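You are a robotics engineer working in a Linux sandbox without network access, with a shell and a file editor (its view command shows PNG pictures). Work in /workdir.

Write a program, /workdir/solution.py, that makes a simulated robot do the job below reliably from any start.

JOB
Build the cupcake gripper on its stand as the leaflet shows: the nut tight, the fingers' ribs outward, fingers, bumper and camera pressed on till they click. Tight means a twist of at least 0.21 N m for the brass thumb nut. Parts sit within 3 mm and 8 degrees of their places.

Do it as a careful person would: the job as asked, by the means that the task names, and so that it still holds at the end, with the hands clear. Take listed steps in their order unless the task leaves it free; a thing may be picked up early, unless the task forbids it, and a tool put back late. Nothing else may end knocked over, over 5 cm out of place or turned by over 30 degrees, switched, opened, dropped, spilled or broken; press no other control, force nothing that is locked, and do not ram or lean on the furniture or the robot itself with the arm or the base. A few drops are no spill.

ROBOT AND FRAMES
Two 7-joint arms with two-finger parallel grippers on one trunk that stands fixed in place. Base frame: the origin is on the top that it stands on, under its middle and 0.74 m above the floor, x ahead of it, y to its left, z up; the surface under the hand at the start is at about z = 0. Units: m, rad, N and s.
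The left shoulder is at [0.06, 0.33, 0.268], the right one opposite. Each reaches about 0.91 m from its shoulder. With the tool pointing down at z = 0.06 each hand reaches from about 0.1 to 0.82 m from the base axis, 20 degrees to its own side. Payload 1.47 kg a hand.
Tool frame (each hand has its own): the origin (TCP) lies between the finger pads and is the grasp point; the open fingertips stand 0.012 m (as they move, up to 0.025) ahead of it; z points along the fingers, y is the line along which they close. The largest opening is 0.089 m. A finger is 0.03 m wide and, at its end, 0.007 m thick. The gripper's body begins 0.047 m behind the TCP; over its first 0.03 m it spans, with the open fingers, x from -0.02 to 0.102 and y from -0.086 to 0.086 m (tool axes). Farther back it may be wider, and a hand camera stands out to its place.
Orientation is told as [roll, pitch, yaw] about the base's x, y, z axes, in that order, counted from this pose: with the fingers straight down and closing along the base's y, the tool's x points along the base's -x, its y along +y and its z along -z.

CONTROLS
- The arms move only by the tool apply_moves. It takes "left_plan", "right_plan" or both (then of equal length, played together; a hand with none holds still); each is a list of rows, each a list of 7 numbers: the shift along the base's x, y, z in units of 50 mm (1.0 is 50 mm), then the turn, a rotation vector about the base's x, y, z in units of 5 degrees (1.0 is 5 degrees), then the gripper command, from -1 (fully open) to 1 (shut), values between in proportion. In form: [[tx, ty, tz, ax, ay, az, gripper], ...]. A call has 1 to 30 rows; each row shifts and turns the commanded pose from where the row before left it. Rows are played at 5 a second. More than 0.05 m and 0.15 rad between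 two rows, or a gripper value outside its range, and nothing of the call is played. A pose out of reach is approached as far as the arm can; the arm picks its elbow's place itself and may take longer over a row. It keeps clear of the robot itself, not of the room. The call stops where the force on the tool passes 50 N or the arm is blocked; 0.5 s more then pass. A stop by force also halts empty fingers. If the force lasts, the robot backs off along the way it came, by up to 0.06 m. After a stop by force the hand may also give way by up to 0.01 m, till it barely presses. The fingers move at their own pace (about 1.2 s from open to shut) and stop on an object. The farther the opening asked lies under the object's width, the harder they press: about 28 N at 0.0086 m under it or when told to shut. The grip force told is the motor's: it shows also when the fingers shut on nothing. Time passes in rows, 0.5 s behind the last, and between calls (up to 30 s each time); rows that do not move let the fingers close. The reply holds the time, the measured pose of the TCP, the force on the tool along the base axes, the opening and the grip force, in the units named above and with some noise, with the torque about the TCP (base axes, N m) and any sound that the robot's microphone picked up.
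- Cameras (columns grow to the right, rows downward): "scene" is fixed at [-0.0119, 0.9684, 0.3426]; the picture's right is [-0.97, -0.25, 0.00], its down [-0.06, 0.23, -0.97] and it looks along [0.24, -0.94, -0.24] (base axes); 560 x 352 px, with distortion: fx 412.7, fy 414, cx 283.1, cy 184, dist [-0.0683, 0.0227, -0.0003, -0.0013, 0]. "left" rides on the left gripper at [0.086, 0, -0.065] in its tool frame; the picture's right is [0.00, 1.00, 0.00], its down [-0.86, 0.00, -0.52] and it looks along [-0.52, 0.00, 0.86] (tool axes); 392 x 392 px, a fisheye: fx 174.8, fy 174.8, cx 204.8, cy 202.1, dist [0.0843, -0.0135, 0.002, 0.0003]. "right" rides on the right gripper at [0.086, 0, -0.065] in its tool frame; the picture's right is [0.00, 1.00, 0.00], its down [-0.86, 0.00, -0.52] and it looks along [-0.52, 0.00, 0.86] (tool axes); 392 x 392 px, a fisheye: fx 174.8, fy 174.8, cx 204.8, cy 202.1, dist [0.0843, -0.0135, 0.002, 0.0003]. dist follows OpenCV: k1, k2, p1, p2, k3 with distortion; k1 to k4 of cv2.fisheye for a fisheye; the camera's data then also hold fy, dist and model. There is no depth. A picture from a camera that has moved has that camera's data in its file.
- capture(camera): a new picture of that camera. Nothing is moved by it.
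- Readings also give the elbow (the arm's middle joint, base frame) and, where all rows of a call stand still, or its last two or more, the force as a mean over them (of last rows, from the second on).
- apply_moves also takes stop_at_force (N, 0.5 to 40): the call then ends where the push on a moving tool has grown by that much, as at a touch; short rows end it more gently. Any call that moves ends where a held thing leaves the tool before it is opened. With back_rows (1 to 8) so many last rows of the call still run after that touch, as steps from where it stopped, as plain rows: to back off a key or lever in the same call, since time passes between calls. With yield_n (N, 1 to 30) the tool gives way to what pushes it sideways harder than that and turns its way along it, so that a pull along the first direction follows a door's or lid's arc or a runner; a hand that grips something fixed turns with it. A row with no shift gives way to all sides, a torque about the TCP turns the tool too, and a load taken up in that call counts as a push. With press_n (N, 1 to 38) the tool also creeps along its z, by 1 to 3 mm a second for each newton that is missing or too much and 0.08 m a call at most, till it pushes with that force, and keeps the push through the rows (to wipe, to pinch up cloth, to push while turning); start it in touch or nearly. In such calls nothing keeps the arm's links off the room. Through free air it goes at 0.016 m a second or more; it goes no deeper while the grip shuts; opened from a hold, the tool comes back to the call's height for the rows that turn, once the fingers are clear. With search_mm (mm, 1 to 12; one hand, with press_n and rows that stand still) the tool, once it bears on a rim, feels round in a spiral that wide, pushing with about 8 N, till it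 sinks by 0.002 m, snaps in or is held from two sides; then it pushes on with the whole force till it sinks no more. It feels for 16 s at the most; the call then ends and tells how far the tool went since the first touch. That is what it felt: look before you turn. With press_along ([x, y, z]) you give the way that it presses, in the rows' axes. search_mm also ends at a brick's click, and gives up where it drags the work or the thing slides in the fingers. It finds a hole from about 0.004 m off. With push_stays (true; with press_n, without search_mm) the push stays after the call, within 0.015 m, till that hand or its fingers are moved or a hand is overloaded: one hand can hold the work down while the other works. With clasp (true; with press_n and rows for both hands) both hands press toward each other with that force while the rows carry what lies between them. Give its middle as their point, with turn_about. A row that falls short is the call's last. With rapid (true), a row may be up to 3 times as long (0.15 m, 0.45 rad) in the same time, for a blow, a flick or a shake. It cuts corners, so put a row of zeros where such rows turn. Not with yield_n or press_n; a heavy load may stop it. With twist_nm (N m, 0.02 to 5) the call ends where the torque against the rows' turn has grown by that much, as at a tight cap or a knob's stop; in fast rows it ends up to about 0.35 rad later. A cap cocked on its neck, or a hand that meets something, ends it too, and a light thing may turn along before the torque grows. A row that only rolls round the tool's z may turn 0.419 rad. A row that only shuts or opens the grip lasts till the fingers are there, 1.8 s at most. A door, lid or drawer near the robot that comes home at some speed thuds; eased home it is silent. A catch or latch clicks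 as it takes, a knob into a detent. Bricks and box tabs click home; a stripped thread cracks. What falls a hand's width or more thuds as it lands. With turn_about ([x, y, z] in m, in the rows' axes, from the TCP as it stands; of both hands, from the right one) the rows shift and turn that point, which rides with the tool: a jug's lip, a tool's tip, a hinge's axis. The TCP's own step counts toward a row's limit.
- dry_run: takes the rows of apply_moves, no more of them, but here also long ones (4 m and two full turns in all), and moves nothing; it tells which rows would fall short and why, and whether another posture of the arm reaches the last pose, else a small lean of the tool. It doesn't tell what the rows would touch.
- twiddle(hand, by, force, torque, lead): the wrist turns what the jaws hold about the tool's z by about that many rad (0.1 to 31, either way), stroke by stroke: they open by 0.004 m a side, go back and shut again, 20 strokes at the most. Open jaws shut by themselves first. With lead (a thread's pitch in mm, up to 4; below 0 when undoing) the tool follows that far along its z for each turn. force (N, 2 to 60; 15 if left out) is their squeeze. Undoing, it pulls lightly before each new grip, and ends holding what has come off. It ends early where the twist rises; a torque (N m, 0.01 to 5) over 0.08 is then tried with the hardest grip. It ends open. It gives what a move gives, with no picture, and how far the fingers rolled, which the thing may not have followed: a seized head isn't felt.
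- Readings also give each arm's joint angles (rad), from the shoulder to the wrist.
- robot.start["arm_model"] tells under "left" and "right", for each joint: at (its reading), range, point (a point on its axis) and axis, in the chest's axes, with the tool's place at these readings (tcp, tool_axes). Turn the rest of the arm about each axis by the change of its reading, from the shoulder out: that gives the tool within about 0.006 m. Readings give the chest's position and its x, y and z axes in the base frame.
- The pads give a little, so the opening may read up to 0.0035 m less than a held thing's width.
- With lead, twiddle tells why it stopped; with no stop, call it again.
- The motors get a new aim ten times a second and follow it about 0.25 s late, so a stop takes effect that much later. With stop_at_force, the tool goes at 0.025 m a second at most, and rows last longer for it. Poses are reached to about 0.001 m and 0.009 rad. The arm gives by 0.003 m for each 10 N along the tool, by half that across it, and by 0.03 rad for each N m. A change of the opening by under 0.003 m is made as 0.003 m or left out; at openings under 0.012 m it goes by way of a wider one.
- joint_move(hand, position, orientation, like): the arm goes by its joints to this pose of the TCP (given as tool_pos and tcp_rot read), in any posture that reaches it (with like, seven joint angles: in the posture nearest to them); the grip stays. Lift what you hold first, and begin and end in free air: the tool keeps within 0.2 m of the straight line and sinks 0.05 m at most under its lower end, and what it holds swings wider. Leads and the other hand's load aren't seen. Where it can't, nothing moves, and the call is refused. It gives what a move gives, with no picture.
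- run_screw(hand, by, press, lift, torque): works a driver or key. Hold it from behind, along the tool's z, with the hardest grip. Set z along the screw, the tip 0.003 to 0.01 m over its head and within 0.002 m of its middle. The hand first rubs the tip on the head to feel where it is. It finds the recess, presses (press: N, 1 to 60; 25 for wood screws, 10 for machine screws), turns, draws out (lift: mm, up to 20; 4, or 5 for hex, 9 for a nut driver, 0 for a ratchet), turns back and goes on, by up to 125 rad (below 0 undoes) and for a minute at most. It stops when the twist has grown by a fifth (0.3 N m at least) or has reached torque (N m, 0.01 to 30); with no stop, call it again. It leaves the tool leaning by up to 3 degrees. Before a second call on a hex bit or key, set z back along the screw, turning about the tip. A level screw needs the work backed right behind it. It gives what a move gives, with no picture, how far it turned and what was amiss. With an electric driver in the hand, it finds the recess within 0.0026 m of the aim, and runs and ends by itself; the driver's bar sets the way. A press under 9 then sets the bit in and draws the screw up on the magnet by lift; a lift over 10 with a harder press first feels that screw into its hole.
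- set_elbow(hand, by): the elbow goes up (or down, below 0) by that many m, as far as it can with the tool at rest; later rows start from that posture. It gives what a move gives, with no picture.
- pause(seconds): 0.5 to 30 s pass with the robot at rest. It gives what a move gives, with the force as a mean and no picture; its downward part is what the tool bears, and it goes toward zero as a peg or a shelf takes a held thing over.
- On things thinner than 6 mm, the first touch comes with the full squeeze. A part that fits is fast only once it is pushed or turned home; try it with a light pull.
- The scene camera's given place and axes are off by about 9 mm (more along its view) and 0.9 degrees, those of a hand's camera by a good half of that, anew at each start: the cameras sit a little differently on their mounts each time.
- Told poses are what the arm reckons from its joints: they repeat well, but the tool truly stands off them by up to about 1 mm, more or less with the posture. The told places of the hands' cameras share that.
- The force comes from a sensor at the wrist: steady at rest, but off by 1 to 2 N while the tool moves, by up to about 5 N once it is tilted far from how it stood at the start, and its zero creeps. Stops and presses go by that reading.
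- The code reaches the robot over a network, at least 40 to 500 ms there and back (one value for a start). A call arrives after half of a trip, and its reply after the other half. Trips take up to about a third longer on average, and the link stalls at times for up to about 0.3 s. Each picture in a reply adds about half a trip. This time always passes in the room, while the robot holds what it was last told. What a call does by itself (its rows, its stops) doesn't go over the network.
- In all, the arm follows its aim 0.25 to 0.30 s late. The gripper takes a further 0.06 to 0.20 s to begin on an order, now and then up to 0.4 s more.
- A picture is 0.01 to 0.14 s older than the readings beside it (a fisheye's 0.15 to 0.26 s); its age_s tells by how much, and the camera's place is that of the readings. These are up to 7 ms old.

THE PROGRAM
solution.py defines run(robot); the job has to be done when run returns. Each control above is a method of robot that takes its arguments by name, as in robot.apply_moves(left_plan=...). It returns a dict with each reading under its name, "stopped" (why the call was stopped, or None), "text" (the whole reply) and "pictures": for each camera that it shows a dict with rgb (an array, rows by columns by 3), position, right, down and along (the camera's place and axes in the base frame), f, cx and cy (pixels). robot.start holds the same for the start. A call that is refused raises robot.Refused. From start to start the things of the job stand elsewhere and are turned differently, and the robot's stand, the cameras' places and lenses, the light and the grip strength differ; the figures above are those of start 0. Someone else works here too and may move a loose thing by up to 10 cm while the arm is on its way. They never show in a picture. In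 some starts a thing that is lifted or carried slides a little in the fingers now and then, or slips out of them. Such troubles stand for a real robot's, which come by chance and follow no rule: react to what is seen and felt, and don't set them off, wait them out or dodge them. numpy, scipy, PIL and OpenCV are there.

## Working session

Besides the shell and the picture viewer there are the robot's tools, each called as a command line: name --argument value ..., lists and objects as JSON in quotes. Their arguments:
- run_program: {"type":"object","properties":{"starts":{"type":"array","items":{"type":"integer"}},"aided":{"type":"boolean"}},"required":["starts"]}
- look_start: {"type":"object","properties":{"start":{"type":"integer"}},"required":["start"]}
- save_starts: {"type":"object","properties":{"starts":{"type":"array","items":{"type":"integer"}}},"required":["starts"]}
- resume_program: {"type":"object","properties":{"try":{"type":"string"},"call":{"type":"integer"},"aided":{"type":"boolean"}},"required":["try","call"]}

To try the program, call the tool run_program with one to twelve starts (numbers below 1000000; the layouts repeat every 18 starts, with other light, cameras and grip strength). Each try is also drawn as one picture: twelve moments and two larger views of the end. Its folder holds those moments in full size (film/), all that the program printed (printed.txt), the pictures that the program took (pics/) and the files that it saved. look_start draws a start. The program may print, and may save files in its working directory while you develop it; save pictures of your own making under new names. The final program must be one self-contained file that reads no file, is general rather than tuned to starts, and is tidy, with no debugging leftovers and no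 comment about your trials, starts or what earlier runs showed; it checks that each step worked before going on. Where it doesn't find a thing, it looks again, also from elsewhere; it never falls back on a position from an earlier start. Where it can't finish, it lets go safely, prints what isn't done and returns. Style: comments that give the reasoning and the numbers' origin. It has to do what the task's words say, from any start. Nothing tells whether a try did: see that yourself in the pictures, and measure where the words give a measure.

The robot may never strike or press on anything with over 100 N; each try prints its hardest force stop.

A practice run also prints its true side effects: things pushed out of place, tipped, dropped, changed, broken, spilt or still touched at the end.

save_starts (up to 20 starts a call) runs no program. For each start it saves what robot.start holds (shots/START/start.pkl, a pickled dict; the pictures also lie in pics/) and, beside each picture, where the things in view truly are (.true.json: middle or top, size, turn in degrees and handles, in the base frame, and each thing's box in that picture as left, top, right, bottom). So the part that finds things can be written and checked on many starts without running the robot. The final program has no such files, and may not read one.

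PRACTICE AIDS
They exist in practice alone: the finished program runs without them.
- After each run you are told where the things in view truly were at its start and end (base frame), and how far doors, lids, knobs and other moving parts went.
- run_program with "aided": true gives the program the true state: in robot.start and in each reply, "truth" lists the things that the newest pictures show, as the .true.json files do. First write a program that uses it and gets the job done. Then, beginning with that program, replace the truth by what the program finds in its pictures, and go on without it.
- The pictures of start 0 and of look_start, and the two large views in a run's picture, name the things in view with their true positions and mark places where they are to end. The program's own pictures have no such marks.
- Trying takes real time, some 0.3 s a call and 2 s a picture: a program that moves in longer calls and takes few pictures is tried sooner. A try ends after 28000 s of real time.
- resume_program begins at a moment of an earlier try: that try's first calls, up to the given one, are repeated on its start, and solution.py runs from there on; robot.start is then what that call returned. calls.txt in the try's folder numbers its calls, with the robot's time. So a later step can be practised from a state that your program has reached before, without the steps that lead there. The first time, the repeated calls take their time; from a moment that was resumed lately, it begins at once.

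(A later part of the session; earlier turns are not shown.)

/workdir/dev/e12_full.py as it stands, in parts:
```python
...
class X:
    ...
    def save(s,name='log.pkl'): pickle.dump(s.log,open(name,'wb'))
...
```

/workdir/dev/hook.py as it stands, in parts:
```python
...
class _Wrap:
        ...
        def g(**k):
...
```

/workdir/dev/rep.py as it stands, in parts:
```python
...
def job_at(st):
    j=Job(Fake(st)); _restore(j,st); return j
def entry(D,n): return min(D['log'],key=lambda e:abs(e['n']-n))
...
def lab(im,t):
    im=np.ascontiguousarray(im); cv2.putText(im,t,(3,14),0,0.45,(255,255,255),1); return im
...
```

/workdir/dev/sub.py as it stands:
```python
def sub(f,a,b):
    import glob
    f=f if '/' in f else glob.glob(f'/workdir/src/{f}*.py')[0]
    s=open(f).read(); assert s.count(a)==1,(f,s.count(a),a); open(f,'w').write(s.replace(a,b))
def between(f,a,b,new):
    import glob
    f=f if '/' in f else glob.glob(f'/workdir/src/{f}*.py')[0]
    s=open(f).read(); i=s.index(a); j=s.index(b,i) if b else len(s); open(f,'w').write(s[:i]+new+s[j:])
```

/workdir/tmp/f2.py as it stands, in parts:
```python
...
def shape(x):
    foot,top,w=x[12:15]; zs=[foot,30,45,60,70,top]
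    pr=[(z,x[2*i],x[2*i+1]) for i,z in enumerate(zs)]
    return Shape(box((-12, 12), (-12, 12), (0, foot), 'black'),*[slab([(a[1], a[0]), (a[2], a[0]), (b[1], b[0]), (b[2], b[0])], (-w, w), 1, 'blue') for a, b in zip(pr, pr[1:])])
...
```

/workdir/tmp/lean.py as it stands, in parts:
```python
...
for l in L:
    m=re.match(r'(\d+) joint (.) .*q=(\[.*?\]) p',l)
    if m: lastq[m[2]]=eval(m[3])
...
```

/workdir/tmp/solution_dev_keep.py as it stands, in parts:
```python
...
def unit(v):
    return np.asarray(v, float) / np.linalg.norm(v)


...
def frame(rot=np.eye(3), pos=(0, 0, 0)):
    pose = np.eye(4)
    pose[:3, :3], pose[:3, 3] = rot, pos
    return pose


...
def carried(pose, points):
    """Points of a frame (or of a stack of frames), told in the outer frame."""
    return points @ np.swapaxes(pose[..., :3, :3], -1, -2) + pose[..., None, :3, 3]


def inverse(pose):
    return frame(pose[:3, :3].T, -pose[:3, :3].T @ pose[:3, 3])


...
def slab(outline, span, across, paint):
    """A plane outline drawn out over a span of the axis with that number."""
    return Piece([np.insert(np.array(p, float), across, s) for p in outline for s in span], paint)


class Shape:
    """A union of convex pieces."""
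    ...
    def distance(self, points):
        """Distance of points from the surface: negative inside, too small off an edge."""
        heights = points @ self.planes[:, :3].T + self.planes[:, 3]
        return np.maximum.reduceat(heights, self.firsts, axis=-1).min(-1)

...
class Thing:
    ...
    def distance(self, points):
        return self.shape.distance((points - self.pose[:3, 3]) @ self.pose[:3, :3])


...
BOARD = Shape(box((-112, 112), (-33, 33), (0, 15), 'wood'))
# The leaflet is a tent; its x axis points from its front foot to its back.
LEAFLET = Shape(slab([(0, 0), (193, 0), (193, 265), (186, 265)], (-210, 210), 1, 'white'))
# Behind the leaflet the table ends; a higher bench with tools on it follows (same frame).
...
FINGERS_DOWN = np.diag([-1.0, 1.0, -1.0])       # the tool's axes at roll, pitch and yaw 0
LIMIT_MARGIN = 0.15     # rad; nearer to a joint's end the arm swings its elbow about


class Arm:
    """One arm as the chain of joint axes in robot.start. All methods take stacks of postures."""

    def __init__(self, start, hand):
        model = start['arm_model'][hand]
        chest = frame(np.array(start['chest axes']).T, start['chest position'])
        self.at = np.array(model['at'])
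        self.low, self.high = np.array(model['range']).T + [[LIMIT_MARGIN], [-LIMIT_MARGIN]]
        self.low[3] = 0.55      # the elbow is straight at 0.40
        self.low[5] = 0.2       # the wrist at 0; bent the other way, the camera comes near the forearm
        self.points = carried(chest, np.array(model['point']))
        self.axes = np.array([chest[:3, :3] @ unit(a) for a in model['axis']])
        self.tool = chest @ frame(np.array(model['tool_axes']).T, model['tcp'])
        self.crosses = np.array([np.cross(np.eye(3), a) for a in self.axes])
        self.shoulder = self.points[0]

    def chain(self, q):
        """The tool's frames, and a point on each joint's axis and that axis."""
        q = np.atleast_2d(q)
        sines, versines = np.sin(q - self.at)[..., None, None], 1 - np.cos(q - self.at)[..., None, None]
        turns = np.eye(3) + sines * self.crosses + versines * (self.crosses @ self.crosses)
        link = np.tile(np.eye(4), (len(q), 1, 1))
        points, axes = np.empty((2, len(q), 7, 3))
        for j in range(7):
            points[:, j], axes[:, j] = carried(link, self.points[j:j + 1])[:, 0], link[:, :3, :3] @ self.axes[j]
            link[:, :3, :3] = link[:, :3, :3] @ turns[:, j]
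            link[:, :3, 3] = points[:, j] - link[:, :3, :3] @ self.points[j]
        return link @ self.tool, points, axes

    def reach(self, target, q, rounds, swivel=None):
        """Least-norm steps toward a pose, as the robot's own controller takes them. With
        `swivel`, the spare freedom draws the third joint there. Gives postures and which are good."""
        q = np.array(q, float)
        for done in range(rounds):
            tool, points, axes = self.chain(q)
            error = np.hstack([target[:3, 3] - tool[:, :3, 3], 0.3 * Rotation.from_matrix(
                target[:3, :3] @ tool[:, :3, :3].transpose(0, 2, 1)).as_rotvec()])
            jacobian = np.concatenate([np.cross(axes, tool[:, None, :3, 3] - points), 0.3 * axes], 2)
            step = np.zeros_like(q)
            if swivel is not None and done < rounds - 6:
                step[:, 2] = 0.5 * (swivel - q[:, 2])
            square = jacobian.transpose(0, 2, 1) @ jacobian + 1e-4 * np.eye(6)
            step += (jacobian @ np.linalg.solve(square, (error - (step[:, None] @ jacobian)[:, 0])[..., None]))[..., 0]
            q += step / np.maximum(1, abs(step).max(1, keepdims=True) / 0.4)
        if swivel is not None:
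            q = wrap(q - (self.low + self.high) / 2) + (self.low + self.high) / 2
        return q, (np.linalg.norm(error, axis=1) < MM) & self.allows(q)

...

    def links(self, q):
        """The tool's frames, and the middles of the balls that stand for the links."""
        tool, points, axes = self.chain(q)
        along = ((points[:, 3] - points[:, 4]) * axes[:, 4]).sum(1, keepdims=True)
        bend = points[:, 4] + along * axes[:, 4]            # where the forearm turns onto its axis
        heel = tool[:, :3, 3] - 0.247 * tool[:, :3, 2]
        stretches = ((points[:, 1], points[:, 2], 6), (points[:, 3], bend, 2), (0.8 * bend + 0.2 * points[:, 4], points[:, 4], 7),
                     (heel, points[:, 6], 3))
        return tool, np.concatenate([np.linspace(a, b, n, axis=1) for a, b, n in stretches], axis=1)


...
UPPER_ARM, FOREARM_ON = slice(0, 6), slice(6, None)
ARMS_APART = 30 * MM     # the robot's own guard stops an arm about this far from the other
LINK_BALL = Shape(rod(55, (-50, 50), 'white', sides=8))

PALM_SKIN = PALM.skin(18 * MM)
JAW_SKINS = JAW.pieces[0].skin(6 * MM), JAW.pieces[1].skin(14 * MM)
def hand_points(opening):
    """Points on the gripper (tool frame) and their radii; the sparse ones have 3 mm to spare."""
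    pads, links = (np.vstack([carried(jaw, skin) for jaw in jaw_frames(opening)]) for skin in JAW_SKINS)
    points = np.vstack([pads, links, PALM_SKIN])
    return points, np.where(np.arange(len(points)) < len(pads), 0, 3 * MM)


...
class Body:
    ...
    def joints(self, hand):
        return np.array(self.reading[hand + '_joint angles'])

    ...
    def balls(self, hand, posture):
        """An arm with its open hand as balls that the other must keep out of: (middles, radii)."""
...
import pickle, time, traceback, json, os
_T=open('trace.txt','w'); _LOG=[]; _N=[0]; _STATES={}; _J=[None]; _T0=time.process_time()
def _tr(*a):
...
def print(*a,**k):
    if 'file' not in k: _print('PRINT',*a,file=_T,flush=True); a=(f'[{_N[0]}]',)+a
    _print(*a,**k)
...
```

```bash
cd /workdir && export OMP_NUM_THREADS=1 && cat > tmp/armov.py <<'E'
exec(open('dev/rep.py').read())
from PIL import Image
import json,sys
ims=[]
for s in map(int,sys.argv[1:]):
    st=pickle.load(open(f'shots/{s}/start.pkl','rb')); p=st['pictures']['scene']
    R=np.array([p['right'],p['down'],p['along']]); K=np.array([[p['f'],0,p['cx']],[0,p['fy'],p['cy']],[0,0,1]])
    z=3; im=cv2.resize(np.asarray(p['rgb']),None,fx=z,fy=z,interpolation=cv2.INTER_CUBIC); im0=im.copy()
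    pr=lambda P:(cv2.projectPoints((P-p['position'])@R.T,np.zeros(3),np.zeros(3),K,np.array(p['dist']))[0][:,0]+0.5)*z-0.5
    for h in HANDS:
        arm=Arm(st,h); tool,b=arm.links(np.array(st[h+'_joint angles'])); b=b[0]; m=np.zeros(im.shape[:2],'u1')
        for c,r in zip(b,LINK_RADII):
            d=unit(c-p['position']); u=unit(np.cross(d,EZ)); w=np.cross(d,u)
            if (c-p['position'])@R[2]<0.15 or d@R[2]<0.7: continue
            cv2.fillPoly(m,[np.round(pr(np.array([c+r*(np.cos(a)*u+np.sin(a)*w) for a in np.arange(0,6.28,0.2)]))).astype(np.int32)],255)
        cv2.drawContours(im,cv2.findContours(m,cv2.RETR_LIST,cv2.CHAIN_APPROX_NONE)[0],-1,(255,0,0) if h=='left' else (0,160,255),2)
        t,pts,ax=arm.chain(np.array(st[h+'_joint angles']))
        for jn in (1,3,5):
            a=pr(np.array([pts[0,jn],pts[0,jn]+0.1*ax[0,jn]])).astype(int); cv2.arrowedLine(im,tuple(a[0].tolist()),tuple(a[1].tolist()),(0,160,0),2)
    ims.append(lab(cv2.resize(im,(840,528),interpolation=cv2.INTER_AREA),str(s)))
Image.fromarray(np.vstack([np.hstack(ims[i:i+2]) for i in range(0,len(ims),2)])).save('tmp/a.png')
E
python3 tmp/armov.py 4 6 11 12
```

```text
(no output)
```

View /workdir/tmp/a.png

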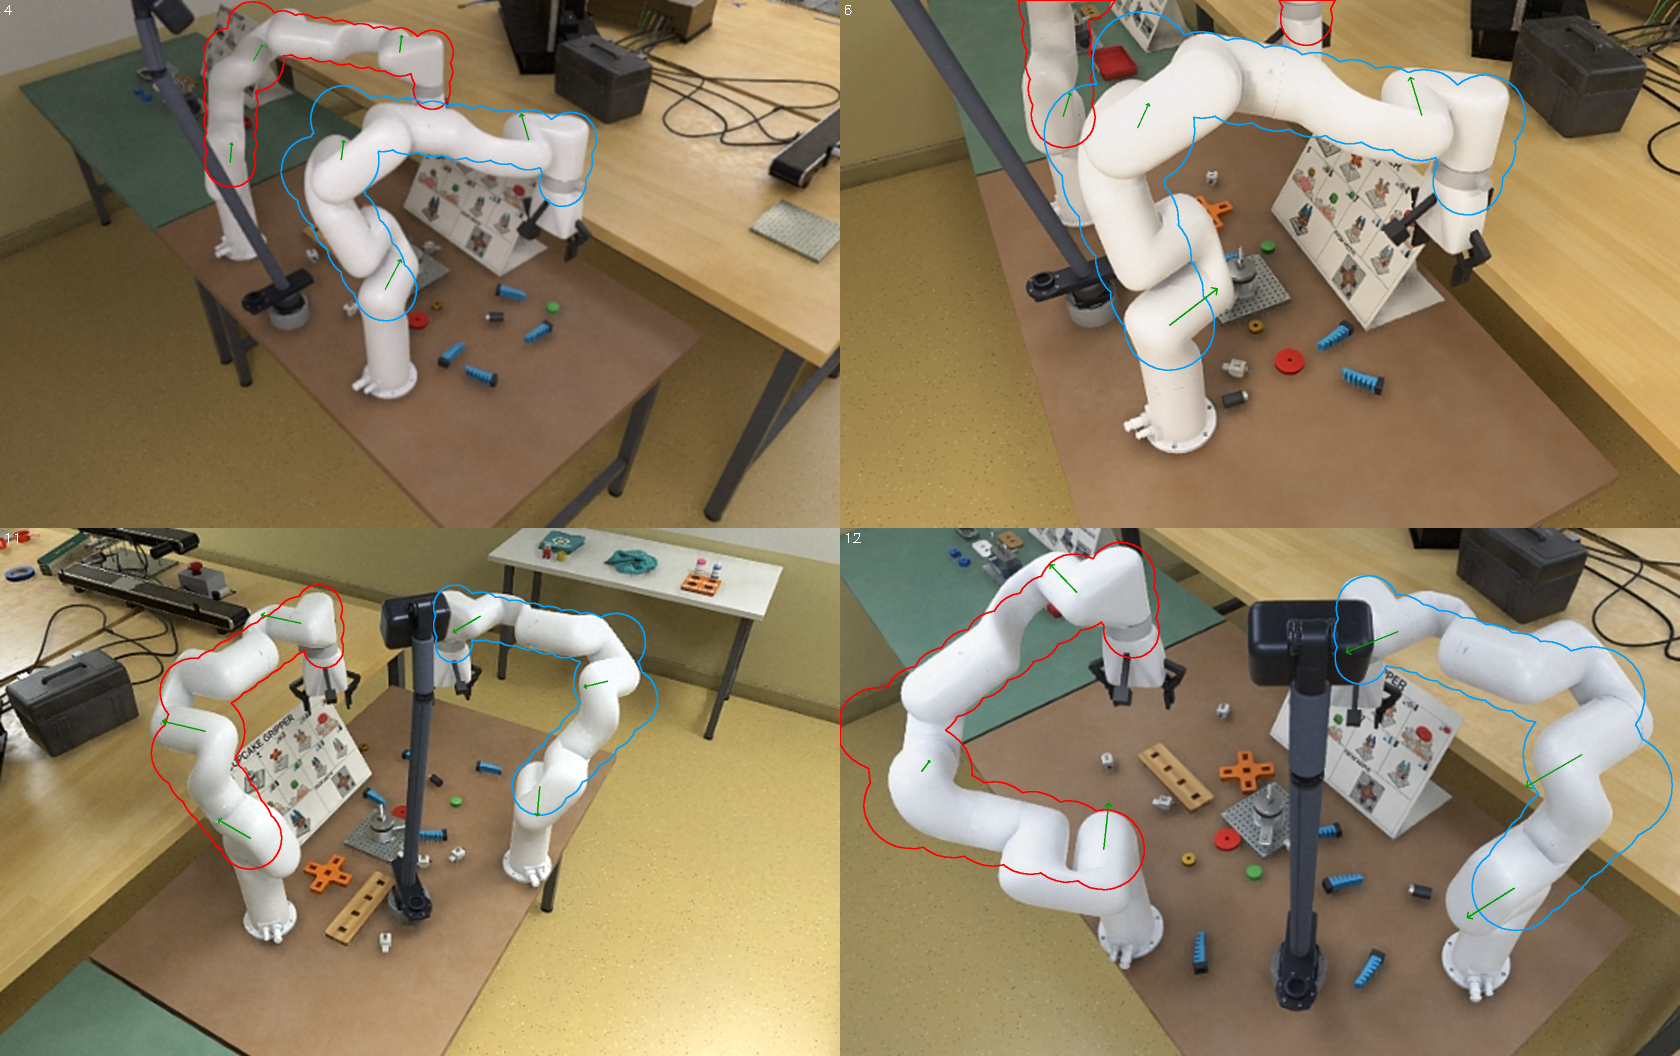

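```bash
cd /workdir && export OMP_NUM_THREADS=1 && ls shots; cat > tmp/carve.py <<'E'
exec(open('dev/rep.py').read())
from PIL import Image
import os
# link frames: origin, x (along), y (joint axis), z
def frames(arm,q):
    t,p,a=arm.chain(q); p,a,t=p[0],a[0],t[0]
    f=lambda o,x,y:frame(np.column_stack([x,y,np.cross(x,y)]),o)
    u=unit(p[2]-p[1]); fa=a[4]*np.sign(a[4]@(p[4]-p[3]))
    return [f(p[1],u,a[1]),f(p[2],u,a[3]),f(p[3],fa,a[3]),f(p[4],fa,a[5]),f(p[4],t[:3,2],a[5])],p,a,t
names=['link2 (shoulder, along upper arm, joint2 axis)','link3 (end of upper arm, joint4 axis)','link4 (elbow, along forearm)','link5 (wrist, along forearm, joint6 axis)','link6 (wrist, tool z)']
st=5; ax=np.arange(-160,161,st)
rng=[(-80,240),(-200,120),(-80,240),(-240,80),(-120,200)]
G=[np.stack(np.meshgrid(np.arange(a,b+1,st),ax,ax,indexing='ij'),-1)*MM for a,b in rng]
bg=[np.zeros(g.shape[:3]) for g in G]; tot=[np.zeros(g.shape[:3]) for g in G]
for s in sorted(os.listdir('shots')):
    S=pickle.load(open(f'shots/{s}/start.pkl','rb')); p=S['pictures']['scene']
    R=np.array([p['right'],p['down'],p['along']]); rgb=np.asarray(p['rgb']).astype(float)
    mx,mn=rgb.max(-1),rgb.min(-1); back=((mx-mn)>0.27*mx)&(mx>50)
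    for h in HANDS:
        arm=Arm(S,h); F,pp,aa,t=frames(arm,np.array(S[h+'_joint angles']))
        if s=='0' and h=='left':
            for k in range(5): print(k,[(carried(inverse(F[k]),x[None])[0]*1000).round().tolist() for x in (pp[1],pp[2],pp[3],pp[4],pp[5],pp[6],t[:3,3])])
        for k in range(5):
            X=(carried(F[k],G[k].reshape(-1,3))-p['position'])@R.T; x,y=X[:,0]/X[:,2],X[:,1]/X[:,2]; r2=x*x+y*y; d=1+p['dist'][0]*r2+p['dist'][1]*r2*r2
            c,r=np.round(p['cx']+p['f']*x*d).astype(int),np.round(p['cy']+p['fy']*y*d).astype(int)
            ok=(X[:,2]>0.1)&(c>=0)&(r>=0)&(c<560)&(r<352)&(r2<1)
            b=np.zeros(len(X)); b[ok]=back[r[ok],c[ok]]
            bg[k]+=b.reshape(bg[k].shape); tot[k]+=ok.reshape(bg[k].shape)
occ=[(b/np.maximum(t,1)<0.12)&(t>5) for b,t in zip(bg,tot)]
print([t.mean() for t in tot])
pickle.dump((G,occ,rng),open('tmp/carve.pkl','wb'))
E
python3 tmp/carve.py; cat > tmp/carve2.py <<'E'
import pickle,numpy as np,cv2,sys
from PIL import Image
G,occ,rng=pickle.load(open('tmp/carve.pkl','rb')); cols=[]
B=eval(open('tmp/balls.txt').read()) if len(sys.argv)>1 else [[]]*5
for k,(o,(a,b)) in enumerate(zip(occ,rng)):
    r=[]
    for axis in (2,1):
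        m=o.sum(axis).T; im=cv2.resize(np.dstack([np.where(m>0,90+m*6,0).clip(0,255)]*3).astype('u1'),None,fx=5,fy=5,interpolation=cv2.INTER_NEAREST)
        for v in range(-300,301,50):
            c=(0,160,255) if v==0 else (0,70,110)
            cv2.line(im,(v-a+2,0),(v-a+2,400),c,1); cv2.line(im,(0,v+162),(400,v+162),c,1)
        for x,y,z,rr in B[k]: cv2.circle(im,(x-a+2,(y if axis==2 else z)+162),rr,(255,60,60),1,cv2.LINE_AA)
        cv2.putText(im,f'link{k+2} x{a}.. '+('y' if axis==2 else 'z')+' down',(3,14),0,0.45,(255,255,0),1); r.append(np.pad(im,((3,3),(3,3),(0,0)),constant_values=255))
    cols.append(np.vstack(r))
Image.fromarray(np.hstack(cols)).save('tmp/a.png')
E
python3 tmp/carve2.py
```

```text
0
1
10
11
12
13
14
15
16
17
2
3
4
5
6
7
8
9
0 [[0.0, 0.0, 0.0], [293.0, 0.0, 0.0], [293.0, 22.0, -48.0], [184.0, 159.0, -352.0], [184.0, 159.0, -352.0], [65.0, 186.0, -369.0], [-67.0, 186.0, -298.0]]
1 [[-293.0, 0.0, 0.0], [0.0, -0.0, 0.0], [0.0, 0.0, -53.0], [-109.0, -0.0, -386.0], [-109.0, -0.0, -386.0], [-228.0, 18.0, -413.0], [-360.0, 47.0, -348.0]]
2 [[105.0, 0.0, -279.0], [-45.0, -0.0, -27.0], [0.0, 0.0, 0.0], [342.0, -0.0, 77.0], [342.0, -0.0, 77.0], [426.0, 18.0, -11.0], [438.0, 47.0, -158.0]]
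3 [[-238.0, -70.0, -349.0], [-388.0, -20.0, -102.0], [-342.0, -15.0, -76.0], [0.0, -0.0, 0.0], [0.0, -0.0, 0.0], [83.0, -0.0, -91.0], [95.0, -0.0, -240.0]]
4 [[329.0, -70.0, -264.0], [72.0, -20.0, -394.0], [49.0, -15.0, -347.0], [0.0, -0.0, 0.0], [0.0, -0.0, 0.0], [97.0, -0.0, 76.0], [247.0, -0.0, 76.0]]
[np.float64(31.82898862084661), np.float64(20.360131087847066), np.float64(19.615759672280383), np.float64(15.828737369139736), np.float64(19.793398270368684)]
```

View /workdir/tmp/a.png

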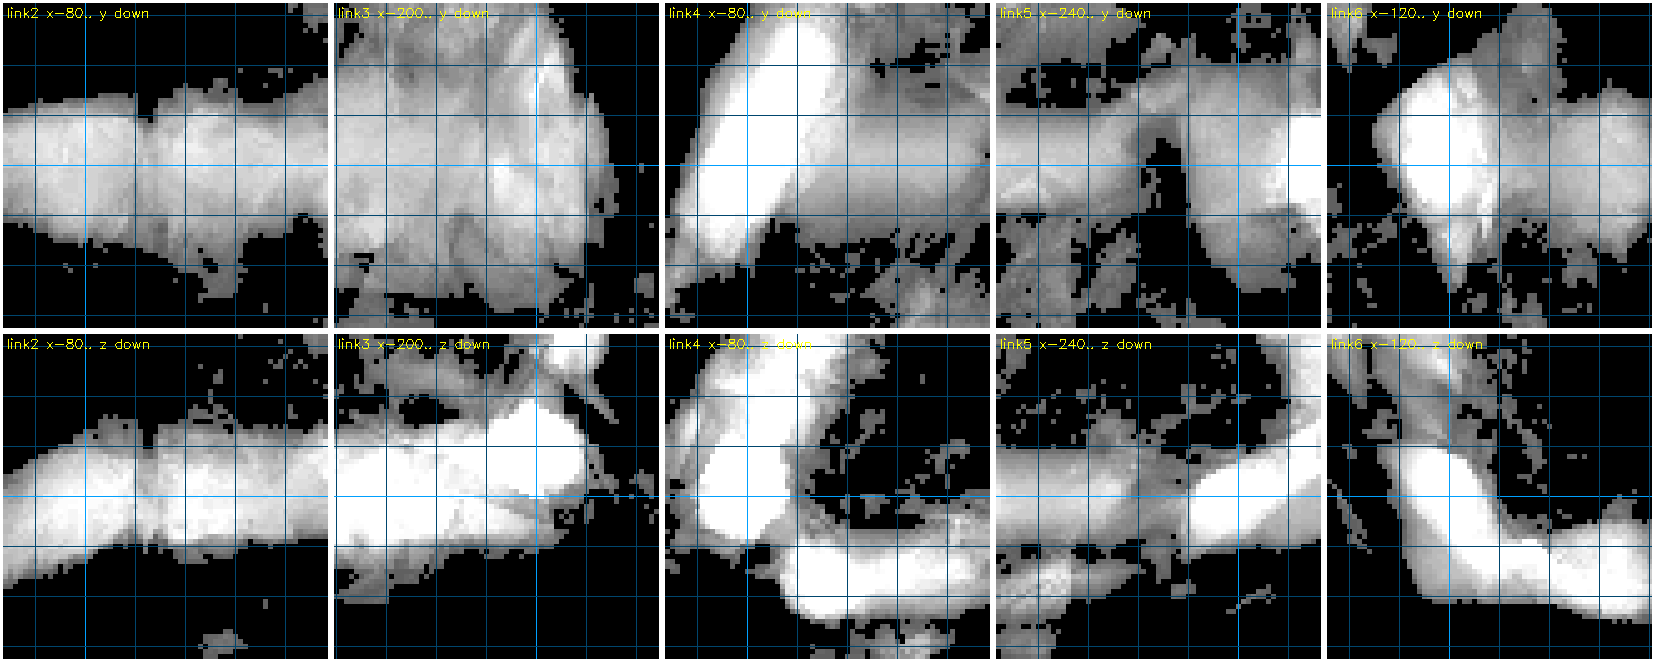

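```bash
cd /workdir && export OMP_NUM_THREADS=1 && python3 - <<'E'
exec(open('dev/rep.py').read())
S=pickle.load(open('shots/0/start.pkl','rb'))
for h in HANDS:
    arm=Arm(S,h); t,p,a=arm.chain(np.zeros(7)); print(h,(p[0]*1000).round().tolist(),a[0].round(2).tolist(),(t[0,:3]).round(2).tolist(),arm.low,arm.high)
E
grep -n "def balls" -A16 src/70_body.py; grep -n "LINK_\|links(\|FOREARM\|UPPER_ARM" src/*.py | grep -v "^src/50"
```

```text
left [[60.0, 330.0, 268.0], [60.0, 330.0, 268.0], [60.0, 330.0, 561.0], [112.0, 330.0, 561.0], [35.0, 330.0, 903.0], [35.0, 330.0, 903.0], [-41.0, 330.0, 1000.0]] [[0.0, 0.0, -1.0], [-0.0, 1.0, 0.0], [0.0, 0.0, -1.0], [-0.0, 1.0, -0.0], [0.0, 0.0, -1.0], [-0.0, 1.0, -0.0], [0.0, -0.0, -1.0]] [[-1.0, 0.0, -0.0, -0.04], [-0.0, -1.0, 0.0, 0.33], [-0.0, 0.0, 1.0, 1.15]] [-2.90433 -1.87458 -2.90433  0.55    -2.90433  0.2     -2.90433] [2.90433 1.90949 2.90433 3.00905 2.90433 2.95669 2.90433]
right [[60.0, -330.0, 268.0], [60.0, -330.0, 268.0], [60.0, -330.0, 561.0], [113.0, -330.0, 561.0], [35.0, -330.0, 903.0], [35.0, -330.0, 903.0], [-41.0, -330.0, 1000.0]] [[0.0, 0.0, 1.0], [-0.0, 1.0, 0.0], [0.0, -0.0, 1.0], [-0.0, 1.0, 0.0], [0.0, -0.0, 1.0], [-0.0, 1.0, 0.0], [0.0, -0.0, 1.0]] [[-1.0, 0.0, 0.0, -0.04], [-0.0, -1.0, -0.0, -0.33], [0.0, -0.0, 1.0, 1.15]] [-2.90433 -1.87458 -2.90433  0.55    -2.90433  0.2     -2.90433] [2.90433 1.90949 2.90433 3.00905 2.90433 2.95669 2.90433]
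88:    def balls(self, hand, posture):
89-        """An arm with its open hand as balls that the other must keep out of: (middles, radii)."""
90-        arm = self.arms[hand]
91-        tool, balls = arm.links(posture)
92-        housing = balls[0, 0] + np.outer((-45 * MM, 45 * MM), arm.chain(posture)[2][0, 1])      # along the shoulder's axle
93-        points = carried(tool[0], hand_points(OPEN)[0][::6])
94-        return (np.vstack([balls[0], housing, points]),
95-                np.r_[LINK_RADII, LINK_RADII[:2], np.full(len(points), 15 * MM)] + ARMS_APART)
96-
97-    def view(self, hand, picture=None):
98-        """A new picture of a hand's camera (or one of this moment), with the robot's own parts marked."""
99-        view = View(picture or self.robot.capture(camera=hand)['pictures'][hand])
100-        view.hand = hand
101-        for side in HANDS:
102-            view.own += gripper_things(self.tool(side), self.width(side), BARE_PALM if side == hand else PALM)
103-            view.own += [Thing(LINK_BALL, frame(pos=p)) for p in self.arms[side].links(self.joints(side))[1][0, :16]]
104-        return self.corrected(view)
src/70_body.py:91:        tool, balls = arm.links(posture)
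src/70_body.py:95:                np.r_[LINK_RADII, LINK_RADII[:2], np.full(len(points), 15 * MM)] + ARMS_APART)
src/70_body.py:103:            view.own += [Thing(LINK_BALL, frame(pos=p)) for p in self.arms[side].links(self.joints(side))[1][0, :16]]
```

```bash
cd /workdir && export OMP_NUM_THREADS=1 && sed -i "s/    t,p,a=arm.chain(q); p,a,t=p\[0\],a\[0\],t\[0\]/    t,p,a=arm.chain(q); p,a,t=p[0],a[0],t[0]; M=np.diag([1,np.sign(arm.axes[0,2]),1,1])/; s/    f=lambda o,x,y:frame(np.column_stack(\[x,y,np.cross(x,y)\]),o)/    f=lambda o,x,y:frame(np.column_stack([x,y,np.cross(x,y)]),o)@M/" tmp/carve.py && python3 tmp/carve.py | tail -1 && python3 tmp/carve2.py
```

```text
[np.float64(31.82898862084661), np.float64(20.360131087847066), np.float64(19.615759672280383), np.float64(15.828737369139736), np.float64(19.793398270368684)]
```

View /workdir/tmp/a.png

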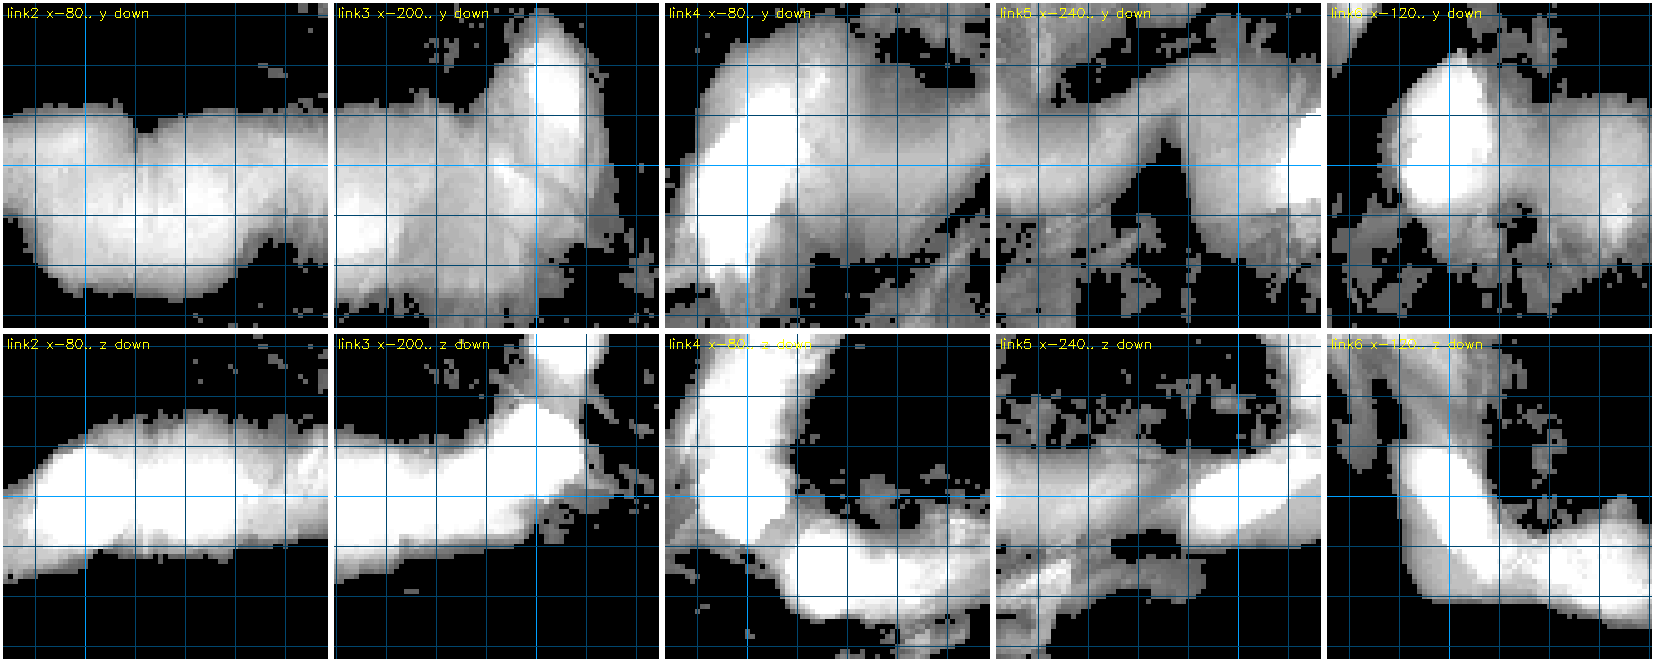

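```bash
cd /workdir && export OMP_NUM_THREADS=1 && cat > tmp/mk.py <<'E'
L={0:[(0,0,0,52),(0,40,0,52)],
1:[(0,82,0,52),(0,84,55,52),(0,82,110,52),(0,40,135,52),(0,0,140,52)],
2:[(0,0,190,52),(12,0,240,55),(52,8,293,52),(52,-38,293,50)],
3:[(52,-85,293,52),(15,-90,333,52),(-22,-85,368,52),(-25,-42,380,52),(-25,0,380,52),(-25,0,432,50)],
4:[(-25,0,485,48),(-25,-25,530,46),(-25,-55,580,46),(-25,-60,635,48)],
5:[(-25,0,635,50),(-63,0,640,48),(-101,0,635,48),(-101,0,685,45),(-101,0,732,45)]}
O=[(0,0),(0,293),(52,293),(-25,635),(-25,635)]
B=[[(z-O[k][1],y,O[k][0]-x,r) for x,y,z,r in L[k+1]+(L[0] if k==0 else [])] for k in range(5)]
open('tmp/balls.txt','w').write(repr(B))
E
python3 tmp/mk.py; python3 tmp/carve2.py b
```

```text
(no output)
```

View /workdir/tmp/a.png

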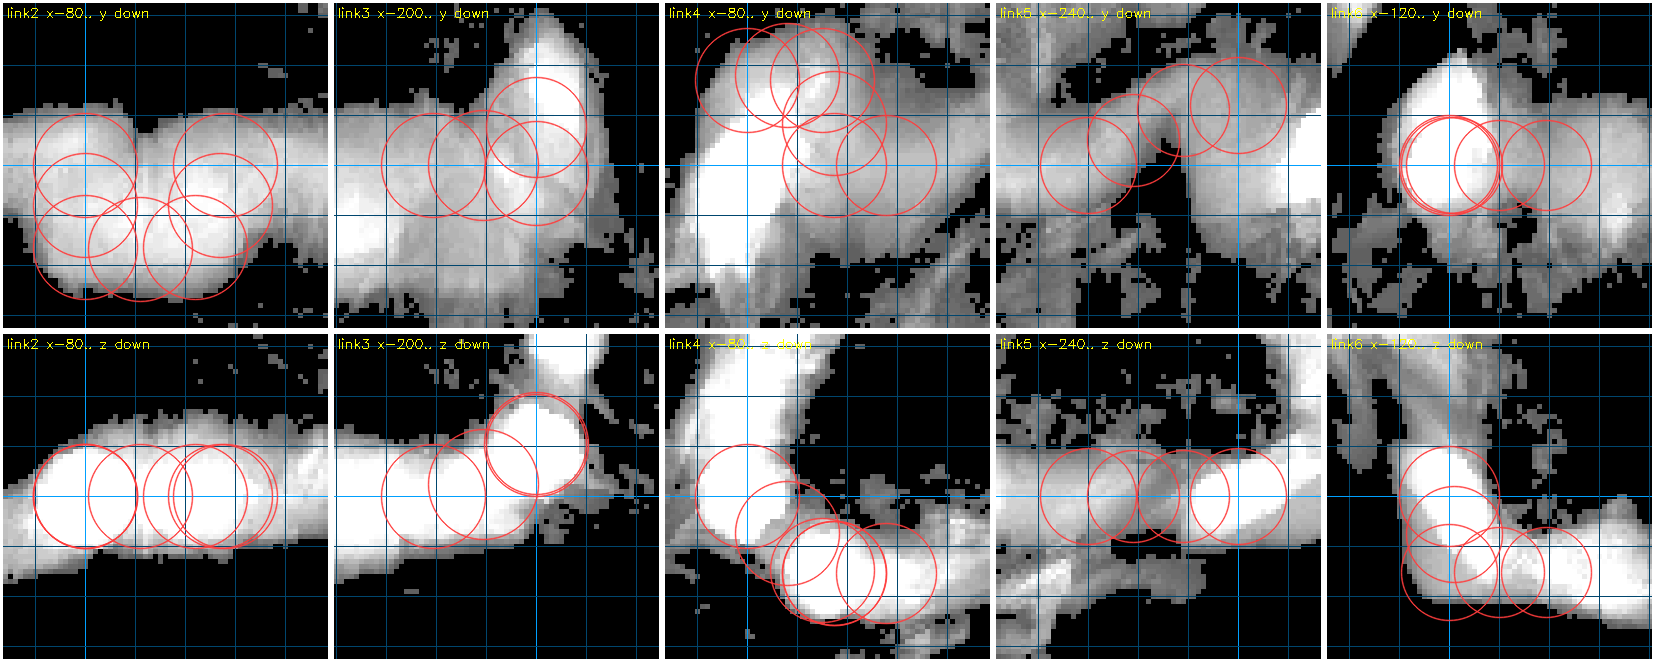

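```bash
cd /workdir && export OMP_NUM_THREADS=1 && cat dev/sub.py; cat src/70_body.py | sed -n 1,108p; grep -n "ROBOT_BODY" src/*.py; grep -n "LEAFLET\|BENCH" src/*.py
```

```text
def sub(f,a,b):
    import glob
    f=f if '/' in f else glob.glob(f'/workdir/src/{f}*.py')[0]
    s=open(f).read(); assert s.count(a)==1,(f,s.count(a),a); open(f,'w').write(s.replace(a,b))
def between(f,a,b,new):
    import glob
    f=f if '/' in f else glob.glob(f'/workdir/src/{f}*.py')[0]
    s=open(f).read(); i=s.index(a); j=s.index(b,i) if b else len(s); open(f,'w').write(s[:i]+new+s[j:])


# --------------------------------------------------------------------------
# The robot's calls, in frames
# --------------------------------------------------------------------------

class Body:
    """Each arm's told poses are off by about 1 mm; `bias` brings both into one frame at the stand."""

    def __init__(self, robot):
        self.robot, self.reading = robot, robot.start
        self.arms = {hand: Arm(robot.start, hand) for hand in HANDS}
        self.asked = dict.fromkeys(HANDS, OPEN)     # the openings last asked for
        self.correction = dict.fromkeys(HANDS, np.eye(4))
        self.bias = dict.fromkeys(HANDS, np.zeros(3))
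        self.clicked = False

    def call(self, name, **arguments):
        self.reading = getattr(self.robot, name)(**arguments)
        self.clicked |= any(line.startswith('heard') and ('snap' in line or 'click' in line)
                            for line in self.reading['text'].splitlines())
        return self.reading['stopped']

    def tool(self, hand):
        rot = Rotation.from_euler('xyz', self.reading[hand + '_tcp_rot']).as_matrix() @ FINGERS_DOWN
        return frame(rot, self.reading[hand + '_tool_pos'] - self.bias[hand])

    def joints(self, hand):
        return np.array(self.reading[hand + '_joint angles'])

    def width(self, hand):
        return self.reading[hand + '_width']

    def squeeze(self, hand):
        return self.reading[hand + '_grasp_force']

    def off(self, hand, pose):
        """How far the tool is from a pose, a turn counting by what it moves 0.06 m away."""
        tool = self.tool(hand)
        return max(np.linalg.norm(tool[:3, 3] - pose[:3, 3]), 0.06 * np.linalg.norm(rotation_between(tool, pose)))

    def play(self, hand, twists, **options):
        """Plays rows of (shift, turn) in m and rad; gives why it stopped early, or None."""
        grip = float(np.clip(1 - 2 * self.asked[hand] / OPEN, -1, 1))
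        rows = [[*map(float, twist / np.repeat([0.05, 5 * DEG], 3)), grip] for twist in twists]
        for first in range(0, len(rows), 30):
            stopped = self.call('apply_moves', **{hand + '_plan': rows[first:first + 30]}, **options)
            if stopped:
                return stopped
        return None

    def move(self, hand, *poses, step=0.015, **options):
        """Straight moves from pose to pose. A last row at rest lets the arm, which lags by 0.3 s, catch up."""
        way = through([self.tool(hand), *poses], step)
        twists = [np.r_[b[:3, 3] - a[:3, 3], rotation_between(a, b)] for a, b in zip(way, way[1:])]
        return self.play(hand, twists + [np.zeros(6)], **options)

    def settle(self, hand, pose, **options):
        """A move ends up to 1.5 mm off; one or two more bring that to about 0.5 mm."""
        for _ in range(3):
            stopped = self.move(hand, pose, **options)
            if stopped or self.off(hand, pose) < 0.6 * MM:
                break
        return stopped

    def set_jaws(self, hand, opening):
        if opening != self.asked[hand]:
            self.asked[hand] = opening
            self.play(hand, np.zeros((3, 6)))

    def swing(self, hand, posture):
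        """Moves the joints to a posture, in legs so short that the robot takes each straight.
        Gives why it stopped early, or None."""
        start = self.joints(hand)
        for q in np.linspace(start, posture, int(abs(posture - start)[:6].max() / 0.9) + 2)[1:]:
            tools = self.arms[hand].chain(np.linspace(self.joints(hand), q, 9)[1:])[0]
            angles = Rotation.from_matrix(tools[-1, :3, :3] @ FINGERS_DOWN).as_euler('xyz')
            try:
                stopped = self.call('joint_move', hand=hand, position=(tools[-1, :3, 3] + self.bias[hand]).tolist(),
                                    orientation=angles.tolist(), like=q.tolist())
            except self.robot.Refused:
                # Moves by the joints are refused with wide margins: lead the tool along the same way.
                stopped = self.move(hand, *tools, stop_at_force=15) or (self.off(hand, tools[-1]) > 0.01 and 'it fell short')
            if stopped:
                return stopped
        return None

    def balls(self, hand, posture):
        """An arm with its open hand as balls that the other must keep out of: (middles, radii)."""
        arm = self.arms[hand]
        tool, balls = arm.links(posture)
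        housing = balls[0, 0] + np.outer((-45 * MM, 45 * MM), arm.chain(posture)[2][0, 1])      # along the shoulder's axle
        points = carried(tool[0], hand_points(OPEN)[0][::6])
        return (np.vstack([balls[0], housing, points]),
                np.r_[LINK_RADII, LINK_RADII[:2], np.full(len(points), 15 * MM)] + ARMS_APART)

    def view(self, hand, picture=None):
        """A new picture of a hand's camera (or one of this moment), with the robot's own parts marked."""
        view = View(picture or self.robot.capture(camera=hand)['pictures'][hand])
        view.hand = hand
        for side in HANDS:
            view.own += gripper_things(self.tool(side), self.width(side), BARE_PALM if side == hand else PALM)
            view.own += [Thing(LINK_BALL, frame(pos=p)) for p in self.arms[side].links(self.joints(side))[1][0, :16]]
        return self.corrected(view)

    def corrected(self, view):
        view.pose = shifted(view.told @ self.correction[view.hand], -self.bias[view.hand])
        return view
src/40_finders.py:7:ROBOT_BODY = [Thing(MAST, np.eye(4))] + [Thing(COLUMN, flat(0.06, y, 0)) for y in (0.33, -0.33)]
src/40_finders.py:19:    patch, free = map_of(view, PLATE_TOP, 4 * MM, ROBOT_BODY, 15 * MM)
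src/40_finders.py:129:    known, best = ROBOT_BODY + [stand], (0, None)
src/45_scene.py:25:        return ROBOT_BODY + [t for t in fixed + self.parts if t and t not in without]
src/50_arm.py:168:                          gaps(carried(tools, self.hand), self.hand_radii, ROBOT_BODY, table=False))
src/20_shapes.py:21:LEAFLET = Shape(slab([(0, 0), (193, 0), (193, 265), (186, 265)], (-210, 210), 1, 'white'))
src/20_shapes.py:23:BENCH = Shape(box((250, 1000), (-1200, 1200), (0, 120), 'wood'), box((520, 1000), (-1200, 1200), (120, 400), 'wood'))
src/40_finders.py:143:    sights = sorted(sights, key=lambda s: -s.agreement(LEAFLET, pose)[1])[:4]
src/40_finders.py:145:        pose = refine(sights, LEAFLET, pose)[0]
src/40_finders.py:146:    return Thing(LEAFLET, pose) if max(s.agreement(LEAFLET, pose)[0] for s in sights) > 0.7 else None
src/45_scene.py:24:        fixed = [self.stand, self.board] + ([self.leaflet, Thing(BENCH, self.leaflet.pose)] if self.leaflet else [])
```

```bash
cd /workdir && export OMP_NUM_THREADS=1 && python3 - <<'E'
exec(open('dev/sub.py').read())
sub('20',"""# The leaflet is a tent; its x axis points from its front foot to its back.
LEAFLET = Shape(slab([(0, 0), (193, 0), (193, 265), (186, 265)], (-210, 210), 1, 'white'))""",
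"""# The leaflet is a card that leans back over its foot; its x axis points from its front to its back.
LEAFLET = Shape(slab([(0, 0), (193, 0), (145, 265), (138, 265)], (-210, 210), 1, 'white'))""")
sub('50',"""LIMIT_MARGIN = 0.15     # rad; nearer to a joint's end the arm swings its elbow about
""","""LIMIT_MARGIN = 0.15     # rad; nearer to a joint's end the arm swings its elbow about

# Balls that cover the links, for each joint those that it carries: mm from the shoulder with all
# joints at 0, for the right arm. The left is its mirror image. Each link is cranked to one side.
LINKS = [[(0, 0, 0), (0, 40, 0)],
         [(0, 82, 0), (0, 84, 55), (0, 82, 110), (0, 40, 135), (0, 0, 140)],
         [(0, 0, 190), (12, 0, 240), (52, 8, 293), (52, -38, 293)],
         [(52, -85, 293), (15, -90, 333), (-22, -85, 368), (-25, -42, 380), (-25, 0, 380), (-25, 0, 432)],
         [(-25, 0, 485), (-25, -25, 530), (-25, -55, 580), (-25, -60, 635)],
         [(-25, 0, 635), (-63, 0, 640), (-101, 0, 635), (-101, 0, 685), (-101, 0, 732)]]
CARRIER = np.repeat(np.arange(6), [len(link) for link in LINKS])
LINK_RADII = np.where(CARRIER < 4, 52, 47) * MM
LINK_BALL = Shape(rod(55, (-50, 50), 'white', sides=8))     # as it is drawn
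""")
between('50',"        self.shoulder = self.points[0]","    def reach(self","""        self.shoulder = self.points[0]
        upright = self.shoulder + np.vstack(LINKS) * (MM, MM if hand == 'right' else -MM, MM)
        self.balls = np.array([carried(inverse(motion), ball[None])[0]
                               for motion, ball in zip(self.motions(np.zeros(7))[0, CARRIER], upright)])

    def motions(self, q):
        \"\"\"How what each joint carries has moved from where it was at the start.\"\"\"
        q = np.atleast_2d(q)
        sines, versines = np.sin(q - self.at)[..., None, None], 1 - np.cos(q - self.at)[..., None, None]
        moved = np.tile(np.eye(4), (len(q), 7, 1, 1))
        moved[..., :3, :3] += sines * self.crosses + versines * (self.crosses @ self.crosses)
        moved[..., :3, 3] = self.points - (moved[..., :3, :3] @ self.points[..., None])[..., 0]
        for j in range(1, 7):
            moved[:, j] = moved[:, j - 1] @ moved[:, j]
        return moved

    def chain(self, q):
        \"\"\"The tool's frames, and a point on each joint's axis and that axis.\"\"\"
        moved = self.motions(q)
        points, axes = ((moved[..., :3, :3] @ v[..., None])[..., 0] for v in (self.points, self.axes))
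        return moved[:, 6] @ self.tool, points + moved[..., :3, 3], axes

""")
between('50',"    def links(self, q):","PALM_SKIN","""    def links(self, q):
        \"\"\"The tool's frames, and the middles of the balls that stand for the links.\"\"\"
        moved = self.motions(q)
        balls = (moved[:, CARRIER, :3, :3] @ self.balls[..., None])[..., 0] + moved[:, CARRIER, :3, 3]
        return moved[:, 6] @ self.tool, balls


""")
between('70',"        arm = self.arms[hand]\n        tool, balls = arm.links(posture)","    def view","""        tool, balls = self.arms[hand].links(posture)
        points = carried(tool[0], hand_points(OPEN)[0][::6])
        return np.vstack([balls[0], points]), np.r_[LINK_RADII, np.full(len(points), 15 * MM)] + ARMS_APART

""")
sub('70',"[1][0, :16]]","[1][0, :-2]]")
sub('50',"PALM_SKIN = PALM","ARMS_APART = 30 * MM\nPALM_SKIN = PALM")
E
cat > tmp/meet.py <<'E'
exec(open('dev/rep.py').read())
import re
for f in sorted(glob.glob('runs/01[5-8]*/trace.txt')+glob.glob('runs/0[2-9]*/trace.txt')):
    L=open(f).read().split('\n'); D=None; lastq={}; cnt=0
    for l in L:
        m=re.match(r'(\d+) joint (.) .*q=(\[.*?\]) p',l)
        if m: lastq[m[2]]=eval(m[3])
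        m=re.match(r'(\d+) apply (.) .* p (\[.*?\]) r (\[.*?\]) .* w ([0-9.]+) .*(would meet .*?;|blocked .*?\))',l)
        if not m or cnt>12: continue
        cnt+=1
        D=D or pickle.load(open(f.replace('trace.txt','dev.pkl'),'rb'))
        n=int(m[1]); e=entry(D,n); j=job_at(e['state']); hand='left' if m[2]=='l' else 'right'; oth=HANDS[1-HANDS.index(hand)]
        T=frame(Rotation.from_euler('xyz',np.radians(eval(m[4]))).as_matrix()@FINGERS_DOWN,np.array(eval(m[3]))/1000)
        arm=j.body.arms[hand]; q,ok=arm.reach(T,[lastq[m[2]]],20)
        tool,balls=arm.links(q); H=carried(tool[0],hand_points(float(m[5])/1000)[0])
        ob=j.body.arms[oth].links(j.body.joints(oth))[1][0]
        d=np.linalg.norm(balls[0][:,None]-ob,axis=2)-LINK_RADII[:,None]-LINK_RADII; a,b=np.unravel_index(d.argmin(),d.shape)
        dh=np.linalg.norm(H[:,None]-ob,axis=2)-LINK_RADII
        col=[(round(1000*(t.distance(balls[0,7:])-LINK_RADII[7:]).min()),7+int((t.distance(balls[0,7:])-LINK_RADII[7:]).argmin()),round(1000*t.distance(H).min())) for t in ROBOT_BODY+[j.scene.leaflet]]
        print(f[5:16],n,hand[0],m[6][:30],'| link',a,b,round(d.min()*1000),'hand',round(dh.min()*1000),'body',col)
E
python3 tmp/meet.py
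```

```text
016_start2/ 146 r would meet the other arm; | link 16 17 6 hand 34 body [(202, 7, 119), (125, 7, 60), (377, 21, 386), (136, 19, 305)]
016_start2/ 149 r would meet the other arm; | link 15 17 -14 hand 46 body [(199, 8, 113), (112, 7, 57), (365, 21, 384), (127, 18, 295)]
016_start2/ 150 r would meet the other arm; | link 15 17 -14 hand 46 body [(199, 8, 113), (112, 7, 57), (365, 21, 384), (127, 18, 295)]
016_start2/ 151 r would meet the other arm; | link 15 17 -14 hand 46 body [(199, 8, 113), (112, 7, 57), (365, 21, 384), (127, 18, 295)]
016_start2/ 155 r would meet the other arm; | link 7 4 -26 hand 52 body [(219, 8, 110), (99, 7, 56), (354, 21, 383), (136, 18, 287)]
016_start4/ 212 l would meet the other arm; | link 20 4 141 hand 23 body [(94, 8, 148), (106, 7, 469), (146, 20, 74), (351, 20, 262)]
016_start4/ 513 l would meet the robot's body; | link 16 2 54 hand 43 body [(216, 7, 114), (275, 7, 415), (147, 16, 26), (101, 12, 235)]
016_start5/ 306 l would meet the other arm; | link 9 4 129 hand 49 body [(217, 7, 154), (302, 25, 471), (102, 9, 51), (124, 20, 229)]
016_start6/ 679 l would meet the other arm; | link 25 5 55 hand 10 body [(101, 17, 117), (94, 7, 419), (74, 25, 77), (427, 12, 253)]
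016_start9/ 292 l would meet the other arm; | link 16 4 53 hand 53 body [(179, 7, 109), (279, 21, 424), (127, 16, 76), (409, 7, 336)]
018_start10 199 r blocked (upper arm on somethin | link 25 11 158 hand 695 body [(131, 21, 659), (305, 24, 710), (257, 25, 622), (-13, 7, 33)]
018_start10 208 r blocked (upper arm on somethin | link 25 11 166 hand 693 body [(138, 21, 657), (313, 17, 707), (258, 25, 619), (-12, 7, 31)]
018_start10 213 r blocked (upper arm on somethin | link 25 12 -46 hand 694 body [(59, 21, 640), (97, 17, 690), (284, 21, 602), (2, 7, 19)]
018_start10 221 r blocked (forearm on something  | link 25 6 95 hand 712 body [(208, 21, 651), (104, 25, 701), (268, 11, 616), (61, 10, 35)]
018_start10 233 r blocked (forearm on something  | link 25 11 182 hand 708 body [(52, 21, 669), (330, 23, 725), (244, 11, 639), (44, 7, 48)]
018_start10 241 r blocked (forearm on something  | link 25 11 187 hand 712 body [(49, 21, 675), (335, 23, 725), (255, 25, 639), (65, 7, 49)]
018_start10 248 r blocked (upper arm on somethin | link 25 12 -52 hand 699 body [(48, 21, 647), (131, 17, 697), (292, 21, 609), (-12, 7, 26)]
018_start10 254 r blocked (forearm on something  | link 25 6 90 hand 713 body [(223, 21, 651), (105, 25, 701), (284, 11, 616), (78, 10, 34)]
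018_start10 267 r blocked (forearm on something  | link 25 11 199 hand 708 body [(60, 21, 665), (352, 23, 723), (252, 11, 636), (39, 7, 47)]
018_start10 278 r blocked (forearm on something  | link 25 11 183 hand 712 body [(50, 21, 674), (332, 23, 724), (252, 11, 637), (51, 7, 46)]
018_start10 285 r blocked (upper arm on somethin | link 25 12 -52 hand 701 body [(42, 21, 651), (152, 17, 701), (296, 21, 614), (-16, 7, 31)]
018_start10 292 r blocked (forearm on something  | link 25 6 81 hand 711 body [(215, 21, 653), (99, 25, 703), (283, 11, 619), (76, 10, 36)]
018_start12 425 r would meet the robot's body; | link 4 0 236 hand 82 body [(214, 7, 101), (251, 9, 31), (308, 11, 407), (-100, 19, 343)]
018_start12 426 r would meet the robot's body; | link 4 0 236 hand 82 body [(214, 7, 101), (251, 9, 31), (308, 11, 407), (-100, 19, 343)]
018_start12 427 r would meet the robot's body; | link 4 0 236 hand 82 body [(214, 7, 101), (251, 9, 31), (308, 11, 407), (-100, 19, 343)]
018_start12 431 r would meet the robot's body; | link 4 0 236 hand 82 body [(214, 7, 101), (251, 9, 31), (308, 11, 407), (-100, 19, 343)]
018_start12 435 r would meet the robot's body; | link 4 0 157 hand 91 body [(209, 7, 105), (148, 9, 34), (200, 11, 414), (-63, 20, 320)]
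018_start12 436 r would meet the robot's body; | link 4 0 157 hand 91 body [(209, 7, 105), (148, 9, 34), (200, 11, 414), (-63, 20, 320)]
018_start12 437 r would meet the robot's body; | link 4 0 157 hand 91 body [(209, 7, 105), (148, 9, 34), (200, 11, 414), (-63, 20, 320)]
018_start16 282 r would meet the robot's body; | link 9 11 160 hand 589 body [(163, 7, 236), (214, 9, 554), (209, 7, 21), (-69, 16, 231)]
018_start16 297 r would meet the robot's body; | link 4 11 447 hand 597 body [(349, 17, 245), (695, 21, 561), (182, 9, 16), (-11, 22, 186)]
```

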